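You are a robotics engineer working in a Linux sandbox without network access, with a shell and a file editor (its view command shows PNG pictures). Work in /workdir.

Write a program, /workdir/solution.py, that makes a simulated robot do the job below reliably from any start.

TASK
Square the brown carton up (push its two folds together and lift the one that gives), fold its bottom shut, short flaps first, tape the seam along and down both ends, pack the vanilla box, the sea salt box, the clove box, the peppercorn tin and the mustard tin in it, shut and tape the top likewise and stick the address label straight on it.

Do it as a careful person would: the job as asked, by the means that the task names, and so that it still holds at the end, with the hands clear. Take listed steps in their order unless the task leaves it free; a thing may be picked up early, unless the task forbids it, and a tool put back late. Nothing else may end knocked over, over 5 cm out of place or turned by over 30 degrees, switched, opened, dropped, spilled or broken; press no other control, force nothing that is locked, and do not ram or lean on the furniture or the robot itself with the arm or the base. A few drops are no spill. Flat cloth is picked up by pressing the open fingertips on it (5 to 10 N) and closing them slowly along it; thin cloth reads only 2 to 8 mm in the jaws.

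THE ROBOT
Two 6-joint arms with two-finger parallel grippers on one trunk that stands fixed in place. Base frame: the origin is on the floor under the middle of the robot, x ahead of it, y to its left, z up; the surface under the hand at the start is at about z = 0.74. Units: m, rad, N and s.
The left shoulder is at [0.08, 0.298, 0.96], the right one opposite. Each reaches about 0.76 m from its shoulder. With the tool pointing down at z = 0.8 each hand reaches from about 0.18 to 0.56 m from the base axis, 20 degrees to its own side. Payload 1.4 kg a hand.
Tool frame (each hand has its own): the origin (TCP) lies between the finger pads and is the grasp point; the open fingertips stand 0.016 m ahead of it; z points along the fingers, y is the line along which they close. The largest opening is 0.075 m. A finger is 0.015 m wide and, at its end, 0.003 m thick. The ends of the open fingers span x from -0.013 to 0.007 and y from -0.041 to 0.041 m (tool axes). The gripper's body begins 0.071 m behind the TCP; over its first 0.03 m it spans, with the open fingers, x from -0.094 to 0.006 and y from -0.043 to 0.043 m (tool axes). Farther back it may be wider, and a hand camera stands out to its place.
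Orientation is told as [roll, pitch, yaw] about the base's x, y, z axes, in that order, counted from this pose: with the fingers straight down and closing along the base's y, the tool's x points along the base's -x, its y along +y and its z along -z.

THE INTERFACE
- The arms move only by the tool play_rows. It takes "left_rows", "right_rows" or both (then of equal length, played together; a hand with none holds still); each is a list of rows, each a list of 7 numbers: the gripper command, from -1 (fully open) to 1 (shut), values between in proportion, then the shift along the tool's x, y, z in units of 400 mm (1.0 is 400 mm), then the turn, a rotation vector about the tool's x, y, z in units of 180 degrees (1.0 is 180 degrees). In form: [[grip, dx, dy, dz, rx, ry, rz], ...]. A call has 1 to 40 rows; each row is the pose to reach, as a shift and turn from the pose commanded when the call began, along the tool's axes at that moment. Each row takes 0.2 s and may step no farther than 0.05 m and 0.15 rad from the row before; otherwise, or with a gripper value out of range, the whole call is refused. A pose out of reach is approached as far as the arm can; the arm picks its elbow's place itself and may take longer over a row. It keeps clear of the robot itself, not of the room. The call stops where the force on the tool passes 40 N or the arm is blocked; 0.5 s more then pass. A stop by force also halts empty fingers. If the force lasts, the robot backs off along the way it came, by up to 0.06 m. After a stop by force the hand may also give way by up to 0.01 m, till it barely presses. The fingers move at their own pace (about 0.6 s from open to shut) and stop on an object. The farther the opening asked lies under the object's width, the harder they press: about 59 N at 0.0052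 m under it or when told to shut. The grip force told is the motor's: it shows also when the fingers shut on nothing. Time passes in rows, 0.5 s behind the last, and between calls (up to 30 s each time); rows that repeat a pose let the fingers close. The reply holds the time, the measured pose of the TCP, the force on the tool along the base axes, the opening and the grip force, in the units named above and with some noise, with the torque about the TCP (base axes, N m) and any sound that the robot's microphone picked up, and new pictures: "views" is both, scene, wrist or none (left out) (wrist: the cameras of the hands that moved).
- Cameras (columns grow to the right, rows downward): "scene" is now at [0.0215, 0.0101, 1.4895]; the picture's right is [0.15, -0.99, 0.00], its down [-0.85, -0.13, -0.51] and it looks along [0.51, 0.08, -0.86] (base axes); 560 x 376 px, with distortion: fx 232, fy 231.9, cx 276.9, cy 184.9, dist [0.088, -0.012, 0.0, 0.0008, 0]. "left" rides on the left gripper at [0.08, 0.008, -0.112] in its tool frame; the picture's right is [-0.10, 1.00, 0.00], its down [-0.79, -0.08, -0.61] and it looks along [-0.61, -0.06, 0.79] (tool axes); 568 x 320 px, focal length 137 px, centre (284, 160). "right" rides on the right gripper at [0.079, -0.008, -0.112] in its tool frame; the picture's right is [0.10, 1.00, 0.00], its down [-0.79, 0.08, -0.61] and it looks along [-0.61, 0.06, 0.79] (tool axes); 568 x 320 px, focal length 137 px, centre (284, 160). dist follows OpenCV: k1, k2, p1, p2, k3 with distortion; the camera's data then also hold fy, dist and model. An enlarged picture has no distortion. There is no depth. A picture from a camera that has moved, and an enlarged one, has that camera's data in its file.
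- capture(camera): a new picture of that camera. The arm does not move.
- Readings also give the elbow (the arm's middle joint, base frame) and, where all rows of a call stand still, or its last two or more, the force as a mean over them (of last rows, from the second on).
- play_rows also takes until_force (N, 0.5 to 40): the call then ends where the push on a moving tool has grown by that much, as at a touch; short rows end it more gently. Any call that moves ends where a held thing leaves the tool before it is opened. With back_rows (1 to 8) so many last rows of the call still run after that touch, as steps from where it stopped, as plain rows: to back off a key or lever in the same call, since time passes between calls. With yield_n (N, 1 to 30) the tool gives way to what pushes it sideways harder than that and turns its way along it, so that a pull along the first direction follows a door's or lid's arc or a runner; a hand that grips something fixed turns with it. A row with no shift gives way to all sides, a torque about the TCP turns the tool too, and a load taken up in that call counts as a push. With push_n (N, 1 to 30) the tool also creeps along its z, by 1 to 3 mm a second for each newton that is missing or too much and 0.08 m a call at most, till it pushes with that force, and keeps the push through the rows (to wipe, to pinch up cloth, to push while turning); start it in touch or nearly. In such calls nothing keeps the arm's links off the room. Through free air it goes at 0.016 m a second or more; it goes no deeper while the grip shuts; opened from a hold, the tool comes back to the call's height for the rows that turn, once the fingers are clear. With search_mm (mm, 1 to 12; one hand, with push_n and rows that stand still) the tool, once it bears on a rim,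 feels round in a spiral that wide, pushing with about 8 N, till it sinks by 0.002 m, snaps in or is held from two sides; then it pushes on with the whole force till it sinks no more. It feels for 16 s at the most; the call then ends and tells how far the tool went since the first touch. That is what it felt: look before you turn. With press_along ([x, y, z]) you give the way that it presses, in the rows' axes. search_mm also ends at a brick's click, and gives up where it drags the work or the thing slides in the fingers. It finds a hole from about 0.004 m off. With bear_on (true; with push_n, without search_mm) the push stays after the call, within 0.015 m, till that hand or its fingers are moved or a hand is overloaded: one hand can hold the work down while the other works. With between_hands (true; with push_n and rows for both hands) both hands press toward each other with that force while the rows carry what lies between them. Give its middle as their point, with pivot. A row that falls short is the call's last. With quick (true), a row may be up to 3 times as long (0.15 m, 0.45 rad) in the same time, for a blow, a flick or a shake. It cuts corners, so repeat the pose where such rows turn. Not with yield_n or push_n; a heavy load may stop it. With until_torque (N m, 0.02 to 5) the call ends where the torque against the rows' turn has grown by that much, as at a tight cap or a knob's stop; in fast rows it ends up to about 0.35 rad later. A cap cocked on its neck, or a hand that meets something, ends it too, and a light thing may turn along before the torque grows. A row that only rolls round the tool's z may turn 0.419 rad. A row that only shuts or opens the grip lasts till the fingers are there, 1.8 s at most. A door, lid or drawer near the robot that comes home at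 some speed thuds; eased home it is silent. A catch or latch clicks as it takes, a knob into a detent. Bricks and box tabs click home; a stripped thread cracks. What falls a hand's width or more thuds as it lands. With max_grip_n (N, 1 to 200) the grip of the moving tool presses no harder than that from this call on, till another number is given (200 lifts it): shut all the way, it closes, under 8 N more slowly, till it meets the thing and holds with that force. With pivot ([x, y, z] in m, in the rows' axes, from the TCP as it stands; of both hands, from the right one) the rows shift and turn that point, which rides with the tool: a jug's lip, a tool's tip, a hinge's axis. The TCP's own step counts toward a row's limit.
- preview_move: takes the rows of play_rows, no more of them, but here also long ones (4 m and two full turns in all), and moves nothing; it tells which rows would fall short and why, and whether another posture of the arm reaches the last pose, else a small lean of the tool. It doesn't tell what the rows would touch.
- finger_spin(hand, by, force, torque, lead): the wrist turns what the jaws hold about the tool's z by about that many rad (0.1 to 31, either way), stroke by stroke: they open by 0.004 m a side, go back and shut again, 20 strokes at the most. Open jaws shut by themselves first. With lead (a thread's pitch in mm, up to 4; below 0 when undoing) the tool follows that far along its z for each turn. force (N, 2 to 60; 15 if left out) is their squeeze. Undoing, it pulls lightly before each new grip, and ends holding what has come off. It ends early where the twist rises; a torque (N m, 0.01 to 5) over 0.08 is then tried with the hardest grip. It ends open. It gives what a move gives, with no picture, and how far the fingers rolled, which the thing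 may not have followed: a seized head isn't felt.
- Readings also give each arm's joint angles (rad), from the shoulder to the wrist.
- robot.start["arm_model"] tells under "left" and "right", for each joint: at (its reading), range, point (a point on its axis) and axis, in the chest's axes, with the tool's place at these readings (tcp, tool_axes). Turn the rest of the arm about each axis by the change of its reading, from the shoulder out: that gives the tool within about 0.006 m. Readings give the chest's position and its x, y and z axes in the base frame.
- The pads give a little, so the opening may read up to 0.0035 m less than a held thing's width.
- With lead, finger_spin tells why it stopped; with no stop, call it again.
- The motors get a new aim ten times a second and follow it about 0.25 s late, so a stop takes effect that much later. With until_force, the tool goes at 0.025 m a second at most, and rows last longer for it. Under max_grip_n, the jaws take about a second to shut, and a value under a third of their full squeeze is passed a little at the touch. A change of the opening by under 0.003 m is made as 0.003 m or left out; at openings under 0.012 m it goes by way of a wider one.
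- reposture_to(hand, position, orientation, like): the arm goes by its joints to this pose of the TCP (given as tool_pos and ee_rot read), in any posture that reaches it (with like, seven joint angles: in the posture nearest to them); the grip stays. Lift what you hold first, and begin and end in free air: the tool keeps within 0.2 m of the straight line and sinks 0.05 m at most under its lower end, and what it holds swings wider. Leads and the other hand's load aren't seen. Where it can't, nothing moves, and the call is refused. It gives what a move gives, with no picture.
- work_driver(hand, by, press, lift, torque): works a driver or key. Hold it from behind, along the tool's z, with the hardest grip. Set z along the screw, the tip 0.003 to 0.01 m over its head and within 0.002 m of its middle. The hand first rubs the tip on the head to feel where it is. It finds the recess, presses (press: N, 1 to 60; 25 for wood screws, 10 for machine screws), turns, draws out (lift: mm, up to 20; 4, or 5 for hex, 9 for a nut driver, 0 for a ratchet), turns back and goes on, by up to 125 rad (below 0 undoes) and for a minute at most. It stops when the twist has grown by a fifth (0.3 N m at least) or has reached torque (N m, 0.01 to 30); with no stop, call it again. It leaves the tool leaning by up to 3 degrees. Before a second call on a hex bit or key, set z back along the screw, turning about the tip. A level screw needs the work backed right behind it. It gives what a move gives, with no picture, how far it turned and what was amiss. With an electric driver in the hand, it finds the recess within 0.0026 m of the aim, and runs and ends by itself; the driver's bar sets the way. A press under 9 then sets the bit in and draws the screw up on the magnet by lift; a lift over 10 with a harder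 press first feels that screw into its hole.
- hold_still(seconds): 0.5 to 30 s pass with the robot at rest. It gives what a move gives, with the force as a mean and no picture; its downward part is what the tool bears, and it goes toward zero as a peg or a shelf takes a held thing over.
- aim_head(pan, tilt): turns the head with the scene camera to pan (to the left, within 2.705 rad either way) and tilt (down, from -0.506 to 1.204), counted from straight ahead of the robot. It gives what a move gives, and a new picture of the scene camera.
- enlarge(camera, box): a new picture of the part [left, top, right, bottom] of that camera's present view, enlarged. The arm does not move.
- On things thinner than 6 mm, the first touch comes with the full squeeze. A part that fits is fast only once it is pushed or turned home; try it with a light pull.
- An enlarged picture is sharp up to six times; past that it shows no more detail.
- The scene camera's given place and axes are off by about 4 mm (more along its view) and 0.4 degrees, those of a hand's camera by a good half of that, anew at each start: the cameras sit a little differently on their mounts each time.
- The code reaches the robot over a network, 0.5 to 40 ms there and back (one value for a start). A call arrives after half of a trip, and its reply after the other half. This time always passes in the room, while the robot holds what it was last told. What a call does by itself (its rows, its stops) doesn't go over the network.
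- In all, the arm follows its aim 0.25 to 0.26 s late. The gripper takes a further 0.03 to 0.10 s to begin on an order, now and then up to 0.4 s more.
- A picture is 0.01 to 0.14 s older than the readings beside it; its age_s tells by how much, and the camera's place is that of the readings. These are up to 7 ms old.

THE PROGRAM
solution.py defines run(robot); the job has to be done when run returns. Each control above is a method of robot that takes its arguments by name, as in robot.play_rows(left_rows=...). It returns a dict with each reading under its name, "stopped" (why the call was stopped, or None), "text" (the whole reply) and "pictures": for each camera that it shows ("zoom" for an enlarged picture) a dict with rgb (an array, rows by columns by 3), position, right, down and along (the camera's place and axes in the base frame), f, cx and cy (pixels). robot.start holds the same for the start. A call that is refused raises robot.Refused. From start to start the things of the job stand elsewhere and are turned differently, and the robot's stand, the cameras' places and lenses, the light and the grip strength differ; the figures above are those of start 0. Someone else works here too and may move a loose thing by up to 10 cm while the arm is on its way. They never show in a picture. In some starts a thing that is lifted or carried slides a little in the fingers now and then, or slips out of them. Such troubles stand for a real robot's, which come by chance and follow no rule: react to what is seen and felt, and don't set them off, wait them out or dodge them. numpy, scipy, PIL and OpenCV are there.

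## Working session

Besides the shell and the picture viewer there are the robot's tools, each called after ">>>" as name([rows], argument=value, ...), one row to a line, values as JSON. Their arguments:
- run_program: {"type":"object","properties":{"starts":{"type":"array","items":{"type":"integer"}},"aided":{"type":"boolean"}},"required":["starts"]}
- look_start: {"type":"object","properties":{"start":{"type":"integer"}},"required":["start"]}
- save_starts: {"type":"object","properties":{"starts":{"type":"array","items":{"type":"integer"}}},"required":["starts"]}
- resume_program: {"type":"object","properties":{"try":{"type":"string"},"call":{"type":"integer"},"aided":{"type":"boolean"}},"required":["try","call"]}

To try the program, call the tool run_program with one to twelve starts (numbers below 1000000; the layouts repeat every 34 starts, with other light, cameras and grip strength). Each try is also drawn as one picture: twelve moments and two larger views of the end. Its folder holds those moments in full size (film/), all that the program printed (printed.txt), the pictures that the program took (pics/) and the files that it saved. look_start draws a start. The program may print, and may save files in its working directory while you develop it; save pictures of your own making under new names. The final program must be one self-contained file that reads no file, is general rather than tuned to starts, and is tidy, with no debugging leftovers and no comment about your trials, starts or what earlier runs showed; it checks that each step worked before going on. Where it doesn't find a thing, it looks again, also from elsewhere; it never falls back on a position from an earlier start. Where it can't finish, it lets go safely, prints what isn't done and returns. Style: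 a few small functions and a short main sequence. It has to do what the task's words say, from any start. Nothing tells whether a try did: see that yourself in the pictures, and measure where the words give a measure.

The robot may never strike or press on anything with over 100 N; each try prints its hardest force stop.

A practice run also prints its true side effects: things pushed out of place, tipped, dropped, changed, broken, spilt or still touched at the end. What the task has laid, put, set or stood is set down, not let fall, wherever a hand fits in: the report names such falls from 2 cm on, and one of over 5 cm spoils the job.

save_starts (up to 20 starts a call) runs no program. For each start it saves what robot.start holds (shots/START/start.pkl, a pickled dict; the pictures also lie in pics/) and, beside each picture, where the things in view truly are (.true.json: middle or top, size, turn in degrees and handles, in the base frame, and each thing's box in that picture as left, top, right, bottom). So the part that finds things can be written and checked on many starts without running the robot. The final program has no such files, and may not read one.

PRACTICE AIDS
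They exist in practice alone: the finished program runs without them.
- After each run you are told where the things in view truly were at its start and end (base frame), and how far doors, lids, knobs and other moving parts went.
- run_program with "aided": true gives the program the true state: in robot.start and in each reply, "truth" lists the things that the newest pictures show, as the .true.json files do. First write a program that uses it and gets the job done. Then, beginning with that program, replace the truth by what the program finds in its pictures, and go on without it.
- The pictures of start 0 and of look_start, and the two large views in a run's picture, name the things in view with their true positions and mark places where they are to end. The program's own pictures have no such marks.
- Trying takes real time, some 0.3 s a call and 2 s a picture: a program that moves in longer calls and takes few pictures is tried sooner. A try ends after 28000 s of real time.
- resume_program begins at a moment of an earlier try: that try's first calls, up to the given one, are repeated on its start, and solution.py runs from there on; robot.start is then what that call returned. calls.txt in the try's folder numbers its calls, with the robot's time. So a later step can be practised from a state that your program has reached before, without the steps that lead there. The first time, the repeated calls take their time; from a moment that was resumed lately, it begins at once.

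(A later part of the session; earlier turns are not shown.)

```bash
cd /workdir && cat src/a_motion.py src/l_main.py
```

```text
import copy
import itertools

import cv2
import numpy as np
from scipy import ndimage
from scipy.spatial.transform import Rotation

X, Y, Z = np.eye(3)
DEG = np.pi / 180
DOWN = np.diag([-1.0, 1.0, -1.0])
OPEN, SHUT = 0.075, 0.0
TABLE = 0.74


class Failed(Exception):
    """A step that could not be done."""


class Lost(Failed):
    """A thing that is nowhere to be seen."""


class Stopped(Failed):
    """A move that the robot broke off."""


# ---------------------------------------------------------------- geometry

def vec(*values):
    return np.array(values, float)


def unit(v):
    return v / np.linalg.norm(v, axis=-1, keepdims=True)


def turn(axis, angle):
    """Rotation matrices about a unit axis, by angles in radians."""
    k = np.cross(np.eye(3), axis)
    angle = np.asarray(angle, float)[..., None, None]
    return np.eye(3) + np.sin(angle) * k + (1 - np.cos(angle)) * (k @ k)


def rx(degrees):
    return turn(X, np.multiply(degrees, DEG))


def ry(degrees):
    return turn(Y, np.multiply(degrees, DEG))


def rz(degrees):
    return turn(Z, np.multiply(degrees, DEG))


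def rotvec(R):
    return Rotation.from_matrix(R).as_rotvec()


def apply(R, v):
    return (R @ np.asarray(v, float)[..., None])[..., 0]


def grid(*axes):
    """All combinations of some values, one to a row."""
    return np.stack(np.meshgrid(*axes, indexing='ij'), -1).reshape(-1, len(axes)).astype(float)


def attitude(yaw, lean, roll=0):
    """Tool axes with the fingers leaning from straight down toward yaw, and rolled about themselves."""
    return rz(yaw) @ ry(np.negative(lean)) @ DOWN @ rz(roll)


def wrap(degrees, period=360):
    return (degrees + period / 2) % period - period / 2


# ---------------------------------------------------------------- arms

LINKS = np.array([[0.02, 0, 0], [0, 0, 0.264], [-0.06, 0, 0.245], [0, 0, 0.074], [0, 0, 0], [0.044, 0, 0.1663]])
AXES = (Z, Y, Y, Y, X, Z)
LOW = vec(-2.0, -1.53, 0.4, -1.535, -1.535, -2.059)
HIGH = vec(2.0, 2.05, 3.05, 1.535, 1.535, 2.059)
STIFFNESS = vec(80, 80, 80, 10, 10, 10)
STICTION = vec(0.008, 0.012, 0.006, 0.006, 0.005, 0.005)


def forward(base, q):
    """Tool place and axes, and the joints' places and axes, for joint angles q (..., 6)."""
    p, R, places, axes = np.broadcast_to(base, q.shape[:-1] + (3,)), np.eye(3), [], []
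    for i, (axis, link) in enumerate(zip(AXES, LINKS)):
        R = R @ turn(axis, q[..., i])
        places.append(p)
        axes.append(R @ axis)
        p = p + R @ link
    return p, R, np.stack(places, -2), np.stack(axes, -2)


def inverse(base, p, R, offset=0.0):
    """Joint angles for tool poses, and how far (rad) they stay inside their limits."""
    wrist = p - R @ LINKS[5] - base
    q1 = np.arctan2(wrist[..., 1], wrist[..., 0])
    M = turn(Z, -q1) @ R
    pitch = np.arctan2(M[..., 0, 2], M[..., 2, 2])
    r = np.hypot(wrist[..., 0], wrist[..., 1]) - LINKS[0, 0] - LINKS[3, 2] * np.sin(pitch)
    z = wrist[..., 2] - LINKS[3, 2] * np.cos(pitch)
    upper, fore = np.linalg.norm(LINKS[1:3], axis=1)
    cosine = (r * r + z * z - upper ** 2 - fore ** 2) / (2 * upper * fore)
    elbow = np.arccos(np.clip(cosine, -1, 1))
    q2 = np.arctan2(r, z) - np.arctan2(fore * np.sin(elbow), upper + fore * np.cos(elbow))
    q3 = elbow - np.arctan2(LINKS[2, 0], LINKS[2, 2])
    q4 = wrap(pitch - q2 - q3, 2 * np.pi)
    q5 = np.arcsin(np.clip(-M[..., 1, 2], -1, 1))
    q = np.stack([q1, q2, q3, q4, q5, np.arctan2(M[..., 1, 0], M[..., 1, 1])], -1)
    return q, np.minimum(np.minimum(q - offset - LOW, HIGH - q + offset).min(-1), 3 * (1 - cosine) - 0.04)


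class Hand:
    """One arm: where it is, where it is meant to be, and the command that makes up for its softness."""

    def __init__(self, side, reading):
        self.side, self.sign = side, 1 if side == 'left' else -1
        self.base = self.seat = vec(0.06, 0.3 * self.sign, 0.96)
        self.offset = np.zeros(6)
        self.tip, self.push, self.opening = np.zeros(3), np.zeros(3), OPEN
        self.mass, self.centre, self.load = 0.0, np.zeros(3), np.zeros((0, 4))
        self.bias, self.heading = np.zeros(6), np.zeros(6)
        self.read(reading)
        self.goal = self.command = self.q

    def read(self, reading):
        R = Rotation.from_euler('xyz', reading[self.side + '_ee_rot']).as_matrix() @ DOWN
        self.q = inverse(self.seat, np.array(reading[self.side + '_tool_pos']), R)[0] + self.offset
        self.width = reading[self.side + '_width']

    def correct(self, shift, offset):
        """Take into account how far the arm's base and joints truly lie from their readings."""
        self.q, self.goal, self.command = (q + offset - self.offset for q in (self.q, self.goal, self.command))
        self.base, self.offset = self.seat + shift, offset

    def told(self, q):
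        """The tool's pose as the robot reads it."""
        return forward(self.seat, q - self.offset)[:2]

    def pose(self, q=None):
        """Place of the working point (tip), and the tool's axes."""
        p, R = forward(self.base, self.q if q is None else q)[:2]
        return p + R @ self.tip, R

    def solve(self, p, R):
        return inverse(self.base, p - R @ self.tip, R, self.offset)

    def give(self, q, point, force):
        """How far a force at a point of the tool bends the joints."""
        p, R, places, axes = forward(self.base, q)
        return apply(np.cross(axes, (p + R @ point)[..., None, :] - places), force) / STIFFNESS

    def aim(self, q, push, heading):
        """The command under which the arm rests at q and pushes with that force."""
        lead = self.give(q, self.centre, 9.81 * self.mass * Z) + self.give(q, self.tip, push)
        return np.clip(q + lead + self.bias + 0.7 * STICTION * heading, LOW + self.offset + 0.005, HIGH + self.offset - 0.005)

    def lag(self):
        """How far the tip is from where it is meant to be."""
        return np.linalg.norm(self.pose(self.goal)[0] - self.pose()[0])


def way(p=None, R=None, **more):
    """A waypoint: tip place p and axes R, or joint angles q; opening, push (N) and rows are optional."""
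    return dict(p=p, R=R, **more)


class Body:
    """Moves the two hands through waypoints."""

    def __init__(self, robot):
        self.robot, self.heard = robot, ''
        self.left, self.right = self.hands = Hand('left', robot.start), Hand('right', robot.start)

    def note(self, reply):
        for hand in self.hands:
            hand.read(reply)
        self.heard += reply['text'] + '\n'
        return reply

    def sounds(self):
        return ' '.join(line for line in self.heard.splitlines() if line.startswith('heard'))

    def wait(self, seconds):
        for passed in range(0, seconds, 30):
            self.note(self.robot.hold_still(seconds=min(30, seconds - passed)))

    def steps(self, hand, start, point, count):
        """Joint angles, pushes and openings on the way from one state to a waypoint."""
        q0, push0, opening = start
        t = np.arange(1, count + 1)[:, None] / count
        if 'q' in point:
            q = q0 + t * (point['q'] - q0)
        else:
            (p0, R0), (p1, R1) = hand.pose(q0), self.end(hand, q0, point)
            q, margin = hand.solve(p0 + t * (p1 - p0), Rotation.from_rotvec(t * rotvec(R1 @ R0.T)).as_matrix() @ R0)
            if margin.min() < -0.02:
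                raise Failed('the %s hand cannot reach %s' % (hand.side, p1.round(3)))
        pushes = push0 + t * (np.asarray(point.get('push', push0)) - push0)
        return [(a, b, point.get('opening', opening)) for a, b in zip(q, pushes)]

    @staticmethod
    def end(hand, q0, point):
        p, R = hand.pose(point.get('q', q0))
        return (p if point['p'] is None else np.asarray(point['p'], float)), (R if point['R'] is None else point['R'])

    def rows_needed(self, hand, start, point, speed):
        (p0, R0), (p1, R1) = hand.pose(start[0]), self.end(hand, start[0], point)
        swing = np.abs(point['q'] - start[0]).max() if 'q' in point else 0
        angle = max(swing, np.linalg.norm(rotvec(R1 @ R0.T)))
        change = np.linalg.norm(point.get('push', start[1]) - start[1])
        rows = max(np.linalg.norm(p1 - p0) / (0.2 * speed), angle / min(0.12, 0.05 + speed), change / 3)
        return max(int(np.ceil(rows - 1e-6)), point.get('rows', 1))

    def move(self, routes, speed=0.2, **options):
        """Take each hand through its waypoints, in step with the other."""
        routes = {h: r if isinstance(r, list) else [r] for h, r in routes.items()}
        states = {h: [(h.goal, h.push, h.opening)] for h in routes}
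        for i in range(max(map(len, routes.values()))):
            points = {h: r[i] if i < len(r) else way() for h, r in routes.items()}
            count = max(self.rows_needed(h, states[h][-1], points[h], speed) for h in routes)
            for h in routes:
                states[h] += self.steps(h, states[h][-1], points[h], count)
        frames = [{h: (h.command, h.heading, *states[h][0]) for h in routes}]
        for i in range(1, len(next(iter(states.values())))):
            frame = {}
            for h in routes:
                q, push, opening = states[h][i]
                heading = np.clip(frames[-1][h][1] + (q - states[h][i - 1][0]) / 0.006, -1, 1)
                frame[h] = (h.aim(q, push, heading), heading, q, push, opening)
            frames += self.fill(frames[-1], frame)
        self.play(frames[1:], **options)

    @staticmethod
    def fill(before, after):
        """The frames that lead to the next one within the step limits of a row."""
        count = 1
        for h in after:
            (p0, R0), (p1, R1) = h.told(before[h][0]), h.told(after[h][0])
            count = max(count, int(max(np.linalg.norm(p1 - p0) / 0.046, np.linalg.norm(rotvec(R1 @ R0.T)) / 0.135)) + 1)
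        return [{h: (before[h][0] + (after[h][0] - before[h][0]) * k / count, *after[h][1:]) for h in after}
                for k in range(1, count + 1)]

    def play(self, frames, **options):
        while frames:
            rows = {}
            for h in frames[0]:
                (p0, R0), (p, R) = h.told(h.command), h.told(np.array([f[h][0] for f in frames[:40]]))
                grip = [1 - 2 * f[h][4] / OPEN for f in frames[:40]]
                rows[h] = np.column_stack([grip, (p - p0) @ R0 / 0.4, rotvec(R0.T @ R) / np.pi])
            far = np.any([(np.abs(r[:, 1:4]).max(1) > 0.98) | (np.linalg.norm(r[:, 4:], axis=1) > 0.9) for r in rows.values()], 0)
            count = int(np.argmax(far)) if far.any() else len(far)
            reply = self.note(self.robot.play_rows(**{h.side + '_rows': r[:count].tolist() for h, r in rows.items()}, **options))
            stopped = reply['stopped']
            for h in rows:
                h.command, h.heading, h.goal, h.push, h.opening = frames[count - 1][h]
                if reply['stopped'] or h.side + ' hand out of reach' in reply['text']:
                    h.command, h.goal, h.push, stopped = h.q, h.q, np.zeros(3), stopped or 'out of reach'
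            if stopped:
                raise Stopped(stopped)
            frames = frames[count:]

    def settle(self, *hands):
        """In free air: learn how far the joints rest off their aim, and go to the aim once more."""
        routes = {}
        for h in hands:
            h.bias = h.bias + h.command - h.aim(h.q, h.push, h.heading)
            routes[h], h.goal = way(q=h.goal, rows=2), h.q
        self.move(routes)

    def track(self, routes, most=6.0, free=np.eye(3), give_up=1.0):
        """Like move, but after each waypoint push harder, by `most` N at the most, toward where a hand lags."""
        extra = {h: np.zeros(3) for h in routes}
        for points in zip(*routes.values()):
            self.move({h: dict(point, push=point['push'] + extra[h]) for h, point in zip(routes, points)}, 0.08)
            for h in routes:
                if h.lag() > give_up:
                    raise Failed('the %s hand is held up' % h.side)
                extra[h] = extra[h] + 160 * free @ (h.pose(h.goal)[0] - h.pose()[0])
                extra[h] *= min(1, most / (np.linalg.norm(extra[h]) + 1e-9))


# ---------------------------------------------------------------- the job

def let_go(bench, keep=False):
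    """Stop pushing and set down what is held; if keep, the left hand and the gun stay as they are."""
    for hand, held in list(bench.held.items()):
        if hand.width < 0.008:
            hand.load, hand.mass = np.zeros((0, 4)), 0.0
            del bench.held[hand]
        elif isinstance(held, Grip):
            boxes = bench.boxes(held.thing)
            points = held.setting(*free_spots(bench, hand, held.thing, [site_zone(bench)]), boxes, hand.base)[1]
            bench.approach({hand: points[0]}, boxes)
            lay(bench, held, points, held.width + 0.02, points[:1])
        elif not keep:
            lay_gun(bench, bench.gun_rest if held is TAPING else bench.gun.place, 0.08)
    hands = [hand for hand in bench.hands[keep:] if hand not in bench.held]
    if hands:
        bench.move({hand: way(hand.pose()[0], push=np.zeros(3)) for hand in hands})
        bench.park(*hands)


def insist(bench, step, *details, keep=False):
    """Do a step; where it goes wrong, let go, look for the thing that it is about, and try again."""
    for tries_left in (3, 2, 1, 0):
        try:
            return step(bench, *details)
        except Failed as trouble:
            if not tries_left:
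                raise
            print('Trying again:', trouble)
            let_go(bench, keep)
            if details and isinstance(details[0], Thing) and bench.right not in bench.held:
                bench.seek(details[:1], 1 if details[0] in bench.items else -1)


def prepare(bench):
    insist(bench, survey)
    insist(bench, calibrate, np.random.default_rng(0))
    choose_site(bench)
    choose_slant(bench)
    choose_gun_rest(bench)
    make_room(bench, squaring_zone(bench))


def square_carton(bench):
    insist(bench, square_up, itertools.cycle((18, 22, 25)))
    insist(bench, roll_over, True)


def shut_bottom(bench):
    insist(bench, fold_short_flaps, 150, 60)
    insist(bench, fold_long_flaps, itertools.chain([fold_together], itertools.repeat(fold_in_turn)))


def pack_goods(bench):
    insist(bench, steer, bench.site)
    insist(bench, roll_over, False)
    insist(bench, roll_over, True)
    insist(bench, spread_short_flaps)
    for thing in bench.items:
        insist(bench, pack, thing)


def shut_top(bench):
    insist(bench, fold_short_flaps, 132, 30)
    insist(bench, fold_long_flaps, itertools.repeat(fold_in_turn))


def put_gun_back(bench):
    insist(bench, carry_gun, bench.gun, bench.gun_home)


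def label_carton(bench):
    insist(bench, steer, choose_labelling_place(bench))
    insist(bench, stick_label, bench.label)


STEPS = [('looking over the table', prepare), ('squaring the carton', square_carton), ('shutting its bottom', shut_bottom),
         ('taping its bottom', tape_seam), ('packing it', pack_goods), ('shutting its top', shut_top), ('taping its top', tape_seam),
         ('putting the tape gun back', put_gun_back), ('sticking the label on', label_carton)]


def run(robot):
    bench, steps = Bench(robot), list(STEPS)
    try:
        while steps:
            steps[0][1](bench)
            steps.pop(0)
    except (Failed, robot.Refused) as trouble:
        print('Stopped: %s. Not done: %s.' % (trouble, ', '.join(name for name, _ in steps)))
    try:
        let_go(bench)
    except (Failed, robot.Refused) as trouble:
        print('The hands are not clear: %s.' % trouble)
```

```bash
cd /workdir && cat src/b_space.py src/d_things.py
```

```text
# ---------------------------------------------------------------- shapes and clearance

LENGTH, WIDTH, HEIGHT, FLAP, BOARD = 0.21, 0.15, 0.101, 0.075, 0.0035


def block(centre, R, size):
    """A box as one row of numbers: centre, half sizes and axes."""
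    return np.concatenate([centre, np.divide(size, 2), np.ravel(R)])


TRUNK = [block(vec(0, 0, 0.7), np.eye(3), (0.355, 0.915, 0.405)), block(vec(-0.005, 0, 1.25), np.eye(3), (0.1, 0.1, 0.7)),
         *(block(vec(0.07, y, 0.94), np.eye(3), (0.13, 0.14, 0.13)) for y in (-0.3, 0.3))]


def hand_spheres(opening, sign):
    """Spheres (x, y, z, radius) that outline a hand, in its tool frame."""
    spheres = []
    for z in np.arange(0.014, -0.07, -0.012):
        back = np.interp(z, [-0.071, -0.05, -0.02, 0.016], [-0.094, -0.065, -0.035, -0.013])
        thick = np.interp(z, [-0.06, -0.004, 0.016], [0.024, 0.006, 0.003])
        for x in np.linspace(back + 0.002, 0.005, int((0.007 - back) / 0.022) + 2):
            for y in {0.002, max(0.002, thick - 0.002)} if x > 0 or x < back + 0.003 else {thick / 2}:
                spheres += [(x, side * (opening / 2 + y), z, 0.002) for side in (1, -1)]
    spheres += [(x, y, -0.082, 0.012) for x in np.linspace(-0.083, -0.005, 5) for y in np.linspace(-0.032, 0.032, 4)]
    spheres += [(-0.044, 0, z, 0.031) for z in (-0.105, -0.125, -0.145)] + [(-0.044, 0, -0.17, 0.038)]
    spheres += [(x, 0.006 * sign, -0.115, 0.009) for x in np.arange(-0.005, 0.07, 0.015)]
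    return np.array(spheres + [(0.08, 0.008 * sign, -0.112, 0.018)])


def arm_spheres(hand, q, opening):
    """Centres (..., n, 3) and radii of the spheres that outline the hand, wrist and forearm."""
    p, R, joints, _ = forward(hand.base, q)
    own = np.vstack([hand_spheres(opening, hand.sign), hand.load])
    elbow, wrist, knuckle = joints[..., 2:3, :], joints[..., 3:4, :], joints[..., 4:5, :]
    along = np.linspace(0, 1, 7)[:, None]
    links = [elbow + along * (wrist - elbow), (wrist + knuckle) / 2]
    centres = np.concatenate([p[..., None, :] + own[:, :3] @ np.swapaxes(R, -1, -2)] + links, -2)
    return centres, np.concatenate([own[:, 3], np.full(8, 0.042)])


def distance(points, box):
    """Signed distance of points from a box."""
    d = np.abs((points - box[:3]) @ box[6:].reshape(3, 3)) - box[3:6]
    return np.linalg.norm(np.maximum(d, 0), axis=-1) + np.minimum(d.max(-1), 0)


def gaps(hand, q, opening, boxes, spare=0.0):
    """The gap between the arm and each box; what lies within spare of the tip is left out."""
    centres, radii = arm_spheres(hand, q, opening)
    if spare:
        tip = hand.pose(q)[0][..., None, :]
        reach = np.linalg.norm(centres - tip, axis=-1).reshape(-1, len(radii))[0]
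        centres, radii = centres[..., reach > spare, :], radii[reach > spare]
    return np.stack([(distance(centres, box) - radii).min(-1) for box in boxes], -1)


def clearance(hand, q, opening, boxes, spare=0.0):
    """The least gap to the boxes; the trunk's boxes have their margin built in, so its gap counts for more."""
    room = gaps(hand, q, opening, [*TRUNK, *boxes], spare)
    return np.minimum(3 * room[..., :len(TRUNK)].min(-1) + 0.006, room[..., len(TRUNK):].min(-1))


def rate(hand, places, axes, opening, boxes, spare=0.0):
    """How good some paths (path, step) of the tip are, by their room and reach. Under zero they are too tight."""
    q, margin = hand.solve(places, axes)
    margin = margin.min(-1)
    score, fit = np.full(len(q), -99.0), margin > 0.01
    if fit.any():
        room = clearance(hand, q[fit], opening, boxes, spare).min(-1)
        score[fit] = 100 * np.minimum(room, 0.02) + 200 * np.minimum(room - 0.004, 0) + 6 * np.minimum(margin[fit], 0.25)
    return score


def suited(hand, points, opening, boxes, swings=(0,), leans=(0,), rolls=(0,)):
    """Waypoints with the tool swung, leaned and rolled by as little as leaves it room and reach."""
    g = grid(swings, leans, rolls)
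    axes = rz(g[:, :1]) @ np.array([point['R'] for point in points]) @ ry(-g[:, 1:2]) @ rz(g[:, 2:])
    score = rate(hand, np.array([point['p'] for point in points]), axes, opening, boxes, 0.03) - ((g / 20) ** 2).sum(1)
    return [dict(point, R=R) for point, R in zip(points, axes[score.argmax()])]


def carton_panels(centre, R, shear=90, low=(0, 0, 0, 0), high=(0, 0, 0, 0)):
    """Walls and flaps of the carton. Its axes run along the length, across and up; the walls
    come in the order -y, +x, +y, -x, and the flaps' angles count inward from straight."""
    side = WIDTH * vec(np.cos(shear * DEG), np.sin(shear * DEG), 0)
    corners = np.array([0 * X, LENGTH * X, LENGTH * X + side, side]) - (LENGTH * X + WIDTH * Y) / 2
    panels = []
    for i in range(4):
        a, b = corners[i], corners[(i + 1) % 4]
        run, span = unit(b - a), np.linalg.norm(b - a)
        inward = np.cross(Z, run)
        middle = (a + b) / 2 - inward * BOARD / 2
        panels.append(block(centre + R @ middle, R @ np.column_stack([run, inward, Z]), (span, BOARD, HEIGHT)))
        for up, angle in ((-1, low[i]), (1, high[i])):
            out = up * Z * np.cos(angle * DEG) + inward * np.sin(angle * DEG)
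            at = middle + up * Z * (HEIGHT / 2 - BOARD * (i % 2)) + out * FLAP / 2
            panels.append(block(centre + R @ at, R @ np.column_stack([run, np.cross(out, run), out]), (span - 0.006, BOARD, FLAP)))
    return panels


def route(hand, target, boxes, opening):
    """Joint angles to pass through on a short, free way to the target."""
    def squeeze(path):
        q = np.vstack([np.linspace(a, b, int(np.abs(b - a).max() / 0.05) + 2) for a, b in zip(path, path[1:])])
        rough = (wanted - gaps(hand, q[2::4], opening, boxes)).max(initial=-1)
        return rough if rough > best[0] else (wanted - gaps(hand, q, opening, boxes)).max()

    def backed(q):
        p, R = hand.pose(q)
        shifts = np.array([up * Z - back * R[:, 2] for up in (0, 0.04, 0.08, 0.14) for back in (0, 0.04, 0.09)])
        vias, margin = hand.solve(p + shifts, R)
        return vias[margin > -0.02]

    start = hand.goal
    least = gaps(hand, np.array([start, target]), opening, boxes).min(0)
    wanted = np.minimum(0.025, least - 0.25 * np.abs(least) - 0.002)
    chance, best = np.random.default_rng(0), (0.008, None)
    ends = [(a, b) for a in [start, *backed(start)] for b in [target, *backed(target)]]
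    for spread in (0, 0.15, 0.3, 0.5):
        vias = np.mean(ends, 1) + spread * (chance.normal(size=(len(ends), 6)) - vec(0, 1, 0, 0, 0, 0))
        paths = [np.array([start, a, np.clip(via, LOW + 0.05, HIGH - 0.05), b, target]) for (a, b), via in zip(ends, vias)]
        for path in sorted(paths, key=lambda path: np.linalg.norm(np.diff(path, axis=0), axis=1).sum()):
            if best[0] > 0:
                best = min(best, (squeeze(path), path), key=lambda tried: tried[0])
    if best[1] is None:
        raise Failed('the %s hand finds no free way' % hand.side)
    return [b for a, b in zip(best[1], best[1][1:]) if np.abs(b - a).max() > 1e-4] or [target]


def arm_boxes(hand):
    """A few boxes round an arm, for the other arm to keep away from."""
    p, R, joints, _ = forward(hand.base, hand.goal)
    boxes = [block(p + R @ vec(-0.044, 0, -0.125), R, (0.13, 0.12, 0.19)), block(p + R @ vec(-0.015, 0, -0.015), R, (0.05, hand.opening + 0.03, 0.06)),
             block(p + R @ vec(0.04, 0, -0.112), R, (0.11, 0.04, 0.04))]
    boxes += [block(s[:3] @ R.T + p, R, 2 * s[3] * np.ones(3)) for s in hand.load]
    return boxes + [block(joints[2] + t * (joints[3] - joints[2]), np.eye(3), (0.1, 0.1, 0.1)) for t in np.linspace(0, 1, 4)]


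# ---------------------------------------------------------------- the things on the table

FACING = range(-60, 61, 6)


class Thing:
    """A rigid thing of boxes and drums that stands on the table at a place (x, y, yaw)."""

    def __init__(self, name, parts, colour, yaws, least, around=(), print_size=0.008):
        self.name, self.parts, self.colour, self.yaws, self.least = name, parts, colour, yaws, least
        self.around, self.print_size, self.place = list(around), print_size, None

    def frame(self, place=None):
        x, y, yaw = self.place if place is None else place
        return vec(x, y, TABLE), rz(yaw)

    def at(self, *point):
        origin, R = self.frame()
        return origin + R @ vec(*point)

    def solids(self, place=None):
        """The parts by which it is known in a picture."""
        origin, R = self.frame(place)
        return [origin + form(box) @ R.T for form, box in self.parts]

    def outline(self):
        return self.solids() + [prism(box) for box in self.boxes()[len(self.parts):]]

    def boxes(self, place=None):
        """All of it, as an obstacle."""
        origin, R = self.frame(place)
        return [block(origin + R @ box[:3], R @ box[6:].reshape(3, 3), 2 * box[3:6]) for box in [b for _, b in self.parts] + self.around]

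    def image(self, view, near):
        return view.closed(self.colour(view).astype(np.float32), vec(*near[:2], TABLE), self.print_size)

    def fit(self, view, image, guess):
        """The place near a guess where its outline lies on the edges of an image, and how much of it does."""
        place, met = match(lambda place: [(view, self.solids(place))], [image], guess, vec(0.01, 0.01, 10), (0.012, 0.008, 0.005, 0.004, 0.004))
        return place, met[0]

    def find(self, view, low, high):
        """Its likeliest place between two corners of the table, and how sure that is, from 0 to 1."""
        image, best = self.image(view, (low + high) / 2), (None, 0.0)
        for rough, _ in search(view, image, self.solids, self.yaws, low, high, 3):
            guess, score = next(search(view, image, self.solids, self.yaws, rough[:2] - 0.05, rough[:2] + 0.05))
            place, met = self.fit(view, image, guess)
            best = max(best, (place, np.sqrt(max(score, 0) * met)), key=lambda found: found[1])
            if best[1] > 0.7:
                break
        return best


def upright(x, y, size, foot=0.0):
    return block(vec(x, y, foot + size[2] / 2), np.eye(3), size)


def pale(view):
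    """Brightness, for pale things, on a scale that copes with shade."""
    return np.log(view.rgb[..., 1:].min(-1) + 0.08) / 1.2 + 2


def white(view):
    """What is whiter than the hand's breadth round it, unlike a patch of glare."""
    width = int(np.clip(0.1 * view.focal[0] / (view.place[2] - 0.8), 20, 200))
    image = cv2.morphologyEx(view.rgb.min(-1) ** 1.5, cv2.MORPH_TOPHAT, np.ones((width, width), np.uint8))
    return image / max(np.percentile(image * view.free, 99.5), 0.2)


def item(name, form, size, colour, entry, slot):
    """A thing to pack, with where it enters the carton and where it is then slid to."""
    thing = Thing(name, [(form, upright(0, 0, size))], colour, range(0, 180, 10) if form is prism else [0], 0.45)
    thing.size, thing.round, thing.entry, thing.slot = np.array(size), form is drum, entry, slot
    return thing


def items():
    return [item('vanilla box', prism, (0.115, 0.032, 0.026), pale, (0.032, 0.028), (0.044, 0.034)),
            item('sea salt box', prism, (0.066, 0.046, 0.04), lambda view: view.colour(213, 25, 0.35), (-0.018, 0.045), (-0.033, 0.058)),
            item('clove box', prism, (0.06, 0.042, 0.036), lambda view: view.colour(4, 14, 0.35), (0.028, -0.06), (0.036, -0.069)),
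            item('peppercorn tin', drum, (0.053, 0.053, 0.04), lambda view: view.colour(115, 45, 0.2), (-0.024, -0.045), (-0.033, -0.073)),
            item('mustard tin', drum, (0.053, 0.053, 0.04), lambda view: view.colour(53, 11, 0.42), (-0.014, -0.011), (-0.014, -0.011))]


def tape_gun():
    roll, handle = upright(0.035, 0.009, (0.108, 0.108, 0.048), 0.005), upright(-0.0937, -0.0173, (0.12, 0.022, 0.032), 0.013)
    return Thing('tape gun', [(drum, roll), (prism, handle)], lambda view: view.colour(15, 28, 0.25), range(-180, 180, 10), 0.3,
                 [upright(0.11, -0.035, (0.088, 0.056, 0.058))])


def label_on_feeder():
    label, feeder = upright(0, 0, (0.114, 0.076, 0.0004), 0.0748), upright(0.024, 0, (0.125, 0.12, 0.075))
    return Thing('address label', [(prism, label)], white, FACING, 0.5, [feeder])


def leaflet():
    return Thing('leaflet', [(prism, block(ry(30) @ vec(0, 0, 0.1515), ry(30), (0.004, 0.423, 0.303)))], pale, FACING, 0.25, print_size=0.03)


class Carton(Thing):
    """The carton: besides its place, its shear and the angles of the flaps at its two ends.

    Its length runs along the y of its frame. It lies on a long wall, with the low flaps toward the
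    robot, or stands with the high flaps up. Walls and flaps are counted far, left, near, right."""

    def __init__(self):
        super().__init__('carton', [], lambda view: view.colour(34, 14, 0.22), range(-66, 114, 6), 0.35, print_size=0.004)
        self.shear, self.low, self.high, self.standing = 178.0, np.zeros(4), np.zeros(4), False

    def but(self, **changes):
        """The carton as it would be after some changes."""
        other = copy.copy(self)
        vars(other).update(changes)
        return other

    def braced(self):
        """Whether flaps that are folded in keep it from shearing."""
        return max(self.low[1], self.high[1]) > 60

    def frame(self, place=None):
        """The middle of the squared carton, and its axes."""
        x, y, yaw = self.place if place is None else place
        above = BOARD + WIDTH / 2 if not self.standing else HEIGHT / 2 + (0.002 if self.low.min() > 60 else FLAP)
        return vec(x, y, TABLE + above), rz(yaw)

    def boxes(self, place=None):
        centre, F = self.frame(place)
        if not self.standing:
            return carton_panels(centre, F @ rz(90) @ rx(90), self.shear, self.low, self.high)
        return carton_panels(centre - F @ Y * WIDTH / 2 * np.cos(self.shear * DEG), F @ rz(90), self.shear, self.low, self.high)

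    def solids(self, place=None):
        return [prism(box) for box in self.boxes(place)]

    def outline(self):
        return self.solids()

    def flap(self, wall, angle, off, reach=0.06, along=0.0):
        """A point off the outer face of a high flap that is bent in by an angle, and the way into that face."""
        out, (s, c) = rz(90 * wall) @ X, (np.sin(angle * DEG), np.cos(angle * DEG))
        hinge = out * (LENGTH if wall % 2 else WIDTH) / 2 + Z * (HEIGHT / 2 - BOARD * (wall % 2)) + along * (X if wall % 2 else Y)
        return self.at(*hinge + reach * (c * Z - s * out) + off * (c * out + s * Z)), self.frame()[1] @ -(c * out + s * Z)


def warmth(view):
    """Red less blue, in which brown card stands out from a grey table in any light."""
    return view.rgb[..., 0] - view.rgb[..., 2]
```

```bash
cd /workdir && cat src/e_bench.py src/g_items.py
```

```text
# ---------------------------------------------------------------- the robot at its bench

DECK = [prism(block(vec(0, 0, 0.7), np.eye(3), (0.34, 0.9, 0.39)))]


class Bench(Body):
    """The robot with its cameras, and what it knows of the table."""

    def __init__(self, robot):
        super().__init__(robot)
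        self.carton, self.items, self.gun, self.label, self.leaflet = Carton(), items(), tape_gun(), label_on_feeder(), leaflet()
        self.errors = {camera: np.zeros(6) for camera in ('scene', 'left', 'right')}
        self.eyes = {h.side: View(robot.start['pictures'][h.side]).carried(h.told(h.q), (np.zeros(3), np.eye(3))) for h in self.hands}
        self.scene, self.cast, self.packed, self.held = None, 1.0, [], {}
        self.low, self.high = vec(0.19, -0.8), vec(0.9, 0.8)
        self.site = self.slant = self.gun_home = self.gun_rest = None

    def things(self, *but):
        return [t for t in (self.leaflet, self.carton, self.gun, self.label, *self.items) if t.place is not None and t not in but]

    def boxes(self, *but):
        """The table and what is on it, as obstacles."""
        return [upright(0.6, 0, (1.2, 2, 0.1), TABLE - 0.104)] + [box for thing in self.things(*but) for box in thing.boxes()]

    def inside(self, points):
        """How far points lie inside the edges of the table."""
        return np.minimum(points[..., :2] - self.low, self.high - points[..., :2]).min(-1)

    def travel(self, hand, point, boxes=None, speed=0.25):
        """Bring a hand through free air to a waypoint."""
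        target, margin = (point['q'], 0) if 'q' in point else hand.solve(point['p'], point['R'])
        if margin < -0.01:
            raise Failed('the %s hand cannot reach %s' % (hand.side, point['p'].round(3)))
        opening = point.get('opening', hand.opening)
        boxes = (self.boxes() if boxes is None else boxes) + arm_boxes(self.hands[hand is self.left]) + TRUNK
        for last in (False, True):
            path = route(hand, target, boxes, max(opening, hand.opening))
            try:
                return self.move({hand: [way(q=q, opening=opening, push=np.zeros(3)) for q in path]}, speed)
            except Stopped:
                if last or len(hand.load):
                    raise

    def approach(self, points, boxes=None):
        """Bring hands to waypoints, one after the other, and exactly there."""
        for hand, point in points.items():
            self.travel(hand, point, boxes)
        self.settle(*points)

    def park(self, *hands, wide=False):
        """Take hands to their own sides, out of the view of the carton or, if wide, of the whole table."""
        for hand in hands or self.hands:
            hand.tip = np.zeros(3)
            place = vec(0.25, 0.45 * hand.sign, 1.1) if wide else vec(0.32, 0.31 * hand.sign, 1.04)
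            if np.linalg.norm(hand.pose(hand.goal)[0] - place) > 0.02:
                self.travel(hand, way(place, attitude(hand.sign * (30 if wide else -15), 45)))

    def unhidden(self, view):
        """A view without what the robot itself hides."""
        for hand in self.hands:
            centres, radii = arm_spheres(hand, hand.q, hand.width)
            apart = np.linalg.norm(centres - view.place, axis=1) > radii + 0.06
            apart[len(radii) - 8 - len(hand.load):-8] = False
            view = view.behind(centres[apart], radii[apart] + 0.006)
        return view.without(DECK)

    def zoom(self, points):
        """An enlarged scene picture that holds these points."""
        pixels, size = self.scene.moved(self.errors['scene']).project(points.reshape(-1, 3)), vec(*self.scene.free.shape[::-1])
        low, high = np.nanmin(pixels, 0), np.nanmax(pixels, 0)
        half = size * np.clip(((high - low) / size).max(), 1 / 6, 1) / 2
        middle = np.clip((low + high) / 2, half, size - half)
        reply = self.robot.enlarge(camera='scene', box=np.concatenate([middle - half, middle + half]).round().astype(int).tolist())
        return self.unhidden(View(reply['pictures']['zoom'], self.cast).moved(self.errors['scene']))

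    def close_up(self, thing, margin=0.04):
        """An enlarged scene picture of a thing alone."""
        corners = np.vstack([solid.reshape(-1, 3) for solid in thing.outline()])
        return self.alone(self.zoom(corners[:, None] + margin * grid((-1, 1), (-1, 1), [0])), thing)

    def glance(self, hand):
        """A picture from a hand's camera."""
        view = View(self.robot.capture(camera=hand.side)['pictures'][hand.side], self.cast)
        return self.unhidden(view.carried(hand.told(hand.q), forward(hand.base, hand.q)[:2]).moved(self.errors[hand.side]))

    def alone(self, view, thing):
        """A view without the other things."""
        return view.without([solid for other in self.things(thing, *self.packed) for solid in other.outline()], 1)

    def views(self, side):
        """Views of the table: its half on one side, the other half, all of it, and what the hands see."""
        self.park(*[hand for hand in self.hands if not hand.push.any() and not len(hand.load)], wide=True)
        for xs, ys in [((0.2, 0.78), (-0.17, 0.62)), ((0.22, 0.85), (-0.68, -0.02))][::side] + [((0.18, 0.95), (-0.7, 0.7))]:
            yield self.zoom(grid(xs, ys, [0.76]))
        for hand in self.hands[::side]:
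            if not hand.push.any() and not len(hand.load):
                self.travel(hand, way(vec(0.42, 0.28 * hand.sign, 1.04), attitude(0, 50)))
                view = self.glance(hand)
                self.park(hand, wide=True)
                yield view

    def seek(self, things, side):
        """Look over the table for some things, beginning on one side (1 is left), till each is found."""
        sure = {thing: 0.0 for thing in things}
        for count, view in enumerate(self.views(side)):
            for thing in things:
                place, quality = thing.find(self.alone(view, thing), self.low, self.high) if sure[thing] < 0.55 else (None, 0)
                if quality > max(sure[thing], thing.least):
                    thing.place, sure[thing] = place, quality
            if min(sure.values()) > (0 if count else 0.55):
                return
        raise Lost('cannot find the ' + ' and the '.join(thing.name for thing in things if not sure[thing]))

    def sight(self, hand, thing):
        """Place a thing exactly with a hand's camera, and tell whether it is where it was thought to be."""
        view = self.alone(self.glance(hand), thing)
        place, met = thing.fit(view, thing.image(view, thing.place), thing.place)
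        there = met > 0.4 and np.linalg.norm(place[:2] - thing.place[:2]) < 0.02
        if there:
            thing.place = place
        return there

    def measure_carton(self, view, shear, flaps):
        """Fit the carton to a view, with its shear and high flaps free by so many degrees; gives it and how well it fits."""
        carton, stiff = self.carton, 0.01 if self.carton.shear > 170 else 2.5
        shaped = lambda n: carton.but(place=n[:3], shear=n[3], low=n[4:8], high=n[8:])
        model = lambda n: [(view, shaped(n).solids())]
        guess = np.concatenate([carton.place, [carton.shear], carton.low, carton.high])
        spread = np.concatenate([(0.02, 0.02, 10, shear), np.where(carton.low > 60, 0.01, stiff), np.full(4, flaps)])
        rough, _ = match(model, [carton.image(view, carton.place)], guess, spread, (0.03, 0.025, 0.02, 0.012, 0.008))
        numbers, met = match(model, [np.sqrt(np.maximum(warmth(view), 0.01))], guess, spread, (0.005, 0.004, 0.004), rough)
        return shaped(numbers), met[0]

    def see_carton(self, shear=None, flaps=4.0):
        """Look where the carton is and how it is bent."""
        carton = self.carton
        shear = shear or (1.5 if carton.braced() else 8)
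        measured, met = self.measure_carton(self.close_up(carton), shear, flaps)
        if met < 0.6:
            carton.yaws = carton.place[2] + np.arange(-48, 49, 6)
            self.seek([carton], 1)
            measured, met = self.measure_carton(self.close_up(carton), shear, flaps)
        if met < 0.55:
            raise Failed('the carton does not look as it should')
        carton.place, carton.shear, carton.high = measured.place, measured.shear, measured.high
        return carton


# ---------------------------------------------------------------- the goods

class Grip:
    """How a hand holds one of the goods: the tool's axes and place in the frame of that thing."""

    def __init__(self, hand, thing, side, lean):
        self.hand, self.thing, self.side, self.width = hand, thing, side, thing.size[1 - side // 90]
        self.axes, self.place = attitude(side, lean), max(thing.size[2] - 0.008, 0.023) * Z
        self.opening = min(OPEN, self.width + 0.03)

    def best(self, places, axes, opening, boxes, cost):
        """Of some paths of the tool, the best one: its score and its waypoints."""
        self.hand.tip = np.zeros(3)
        axes = np.broadcast_to(axes, places.shape + (3,))
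        score = rate(self.hand, places, axes, opening, boxes) - cost
        return score.max(), [way(p, R) for p, R in zip(places[score.argmax()], axes[score.argmax()])]

    def taking(self, boxes, slack=(0,)):
        """The way down to the thing; the jaws may meet it askew by the angles in slack."""
        thing = self.thing
        g = grid(range(0, 360, 15) if thing.round else (0, 180), [0] if thing.round else slack, slack)
        axes = rz(thing.place[2] + g[:, 0] + g[:, 1]) @ turn(rz(self.side) @ X, g[:, 2] * DEG) @ self.axes
        down = thing.at(*self.place) + 0.01 * np.abs(np.sin(g[:, 2:] * DEG)) * Z
        cost = ((g[:, 1:] / 16) ** 2).sum(1) + 50 * max(0, self.width - 0.054)
        return self.best(np.stack([down + 0.03 * Z - 0.04 * axes[..., 2], down], 1), axes[:, None], self.opening, boxes, cost)

    def setting(self, spots, worth, boxes, toward):
        """The way down to one of some spots on the table, if possible with the thing's length toward a point."""
        g = grid(range(len(spots)), range(0, 360, 20))
        spots, worth, frames = spots[g[:, 0].astype(int)], worth[g[:, 0].astype(int)], rz(g[:, 1])
        askew = wrap(g[:, 1] - np.arctan2(*(spots - toward).T[1::-1]) / DEG, 180) * (not self.thing.round)
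        down = spots + frames @ self.place
        return self.best(np.stack([down + 0.05 * Z, down], 1), (frames @ self.axes)[:, None], self.width + 0.02, boxes, (askew / 50) ** 2 - worth)

    def stowing(self, carton, boxes):
        """The way down into the carton and along its floor to the thing's slot, and a first step back."""
        thing, height = self.thing, vec(1, 0.7, 0.4, 0.15, 0.02, 0, 0.15)
        g = grid((-100, -90, -80, 80, 90, 100) if thing.round else (-90, 90), (-12, -6, 0, 6, 12), range(-18, 19, 6), (0, 15, 30))
        frames = carton.frame()[1] @ rx(g[:, 1]) @ ry(g[:, 2]) @ rz(g[:, 0])
        floor = np.array([carton.at(*xy, 0.006 - HEIGHT / 2) for xy in [thing.entry] * 5 + [thing.slot] * 2])
        middles = floor + ((np.abs(frames[:, 2]) @ thing.size / 2)[:, None] + 0.19 * height)[..., None] * Z
        frames = turn(unit(np.cross(floor[0] - self.hand.base, Z)), g[:, 3:] * height ** 2 * DEG) @ frames[:, None]
        places = middles + frames @ (self.place - thing.size[2] / 2 * Z)
        boxes = [box for box in boxes if box[2] > TABLE + 0.012]
        return self.best(places, frames @ self.axes, self.width + 0.008, boxes, ((g[:, 1:3] / 25) ** 2).sum(1) + g[:, 3] / 200)

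    def frame(self, p, R):
        """Where the thing is when the tool is at a pose."""
        return p - R @ self.axes.T @ self.place, R @ self.axes.T

    def holds(self):
        return abs(self.hand.width - self.width) < 0.007


def pick(bench, grip, points):
    """Take one of the goods, after a last look at where it stands."""
    hand, thing, before = grip.hand, grip.thing, grip.thing.place
    bench.approach({hand: dict(points[0], opening=grip.opening)})
    if not bench.sight(hand, thing):
        raise Failed('the %s is not where it was' % thing.name)
    shift, twist = vec(*(thing.place - before)[:2], 0), rz((thing.place - before)[2] * (not thing.round))
    above, down = (way(point['p'] + shift, twist @ point['R']) for point in points)
    bench.move({hand: [above, down]}, 0.08)
    if hand.lag() < 0.014:
        bench.move({hand: way(opening=SHUT, rows=6)}, max_grip_n=16)
    if not grip.holds() or hand.opening:
        bench.move({hand: [way(opening=grip.opening, rows=3), above]}, 0.1)
        raise Failed('the hand did not get the %s' % thing.name)
    corners = grid(*[(-0.5, 0, 0.5)] * 3) * thing.size + thing.size[2] / 2 * Z
    hand.load = np.column_stack([(corners - grip.place) @ grip.axes, np.full(27, 0.002)])
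    bench.held[hand] = grip
    bench.move({hand: way(down['p'] + 0.05 * Z)}, 0.1)


def lay(bench, grip, points, opening, back):
    """Set what a hand holds down along some waypoints, let go and draw back."""
    hand = grip.hand
    bench.move({hand: points[:-1] + [dict(points[-1], push=-1.5 * Z)]}, 0.07)
    if not grip.holds():
        raise Failed('the %s slipped from the hand' % grip.thing.name)
    origin, R = grip.frame(*hand.pose())
    grip.thing.place = vec(*origin[:2], np.arctan2(R[1, 0], R[0, 0]) / DEG)
    hand.load = np.zeros((0, 4))
    del bench.held[hand]
    bench.move({hand: [way(opening=opening, push=np.zeros(3), rows=4)] + back}, 0.12)


def free_spots(bench, hand, thing, zone):
    """Places on the table for a thing, clear of the others and handy for packing, and what each is worth."""
    spots = grid(np.arange(0.22, 0.7, 0.02), np.arange(-0.2, 0.7, 0.02), [TABLE])
    radius = 0.006 + 0.42 * np.linalg.norm(thing.size[:2])
    apart = lambda boxes: np.min([distance(spots + 0.005 * Z, box) for box in boxes], 0) - radius
    room, reach = apart(bench.boxes(thing)[1:]), np.linalg.norm((spots - bench.left.base)[:, :2], axis=1)
    worth = 30 * np.minimum(room, 0.045) - 60 * np.clip(0.02 - apart(zone), 0, 0.1) - 15 * np.maximum(np.abs(reach - 0.34) - 0.08, 0) - 1.35
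    good = (room > 0.012) & (bench.inside(spots) > radius + 0.01) & (np.linalg.norm((spots - hand.base)[:, :2], axis=1) < 0.68)
    best = np.flatnonzero(good)[np.argsort(-worth[good])[:60:3]]
    return spots[best], worth[best]


def shift(bench, thing, zone):
    """Move one of the goods to a better place on the table, out of a zone."""
    boxes, plans = bench.boxes(thing), []
    for hand in bench.hands:
        spots, worth = free_spots(bench, hand, thing, zone)
        for side, lean in grid((0, 90) if 0.055 < thing.size[0] < 0.07 else [0], range(0, 71, 10)).astype(int):
            grip = Grip(hand, thing, side, lean)
            score, taking = grip.taking(boxes, range(-30, 31, 10))
            if score > -9 and len(spots):
                more, setting = grip.setting(spots, worth, boxes, bench.left.base)
                plans.append((score + more - lean / 100, grip, taking, setting))
    score, grip, taking, setting = max(plans, key=lambda plan: plan[0], default=(-99,) * 4)
    if score < -20:
        raise Failed('no hand can move the ' + thing.name)
    bench.park(bench.hands[grip.hand is bench.left], wide=True)
    pick(bench, grip, taking)
    bench.approach({grip.hand: setting[0]}, boxes)
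    lay(bench, grip, setting, grip.width + 0.02, setting[:1])


def plan_packing(bench, thing, carton):
    """The best grip that takes a thing from the table into a carton: how far it falls short of the ideal, the grip and the way to the thing."""
    boxes, plans = bench.boxes(thing, bench.carton) + carton.boxes(), []
    for lean in range(-20, 51, 10):
        grip = Grip(bench.left, thing, 0, lean)
        plans.append((grip.stowing(carton, carton.boxes())[0], grip, *grip.taking(boxes)))
    ideal = max(plan[0] for plan in plans) + 1.5
    return min(((ideal - stowing - min(score, 1.5), grip, taking) for stowing, grip, score, taking in plans), key=lambda plan: plan[0])


def make_room(bench, zone):
    """Move the goods that stand in a zone, or where they could not be packed from."""
    ready = bench.carton.but(place=bench.site, shear=90.0, standing=True, low=np.full(4, 90.0), high=vec(0, -30, 0, -30))
    for thing in sorted(bench.items, key=lambda thing: -thing.place[1]):
        for _ in range(2):
            near = min(distance(thing.solids()[0], box).min() for box in zone) < 0.005
            if not near and plan_packing(bench, thing, ready)[0] < 1.0:
                break
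            insist(bench, shift, thing, zone)


def in_fingers(bench, grip):
    """Correct a grip by how the thing shows between the fingers."""
    def slid(numbers):
        other = copy.copy(grip)
        other.axes, other.place = grip.axes @ ry(numbers[2]), grip.place + grip.axes @ vec(numbers[0], 0, numbers[1])
        return other

    def model(numbers):
        origin, R = slid(numbers).frame(*grip.hand.pose())
        return [(view, [origin + form(box) @ R.T for form, box in grip.thing.parts])]

    view = bench.glance(grip.hand)
    image = view.closed(grip.thing.colour(view).astype(np.float32), grip.hand.pose()[0], 0.008)
    numbers, met = match(model, [image], np.zeros(3), vec(0.006, 0.004, 6), (0.014, 0.01, 0.006, 0.004, 0.004))
    return slid(numbers) if met[0] > 0.5 else grip


def pack(bench, thing):
    """Put one of the goods into the open carton."""
    if thing in bench.packed:
        return
    bench.park()
    carton = bench.see_carton()
    if plan_packing(bench, thing, carton)[0] > 1.6:
        shift(bench, thing, [site_zone(bench)])
    shortfall, grip, taking = plan_packing(bench, thing, carton)
    if shortfall > 10:
        raise Failed('no grip takes the %s into the carton' % thing.name)
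    boxes = bench.boxes(thing)
    pick(bench, grip, taking)
    bench.approach({grip.hand: grip.stowing(carton, boxes)[1][0]}, boxes)
    grip = in_fingers(bench, grip)
    points = grip.stowing(carton, boxes)[1]
    lay(bench, grip, points[:-1], grip.width + 0.008, [points[-1]] + points[2::-1])
    bench.packed.append(thing)
```

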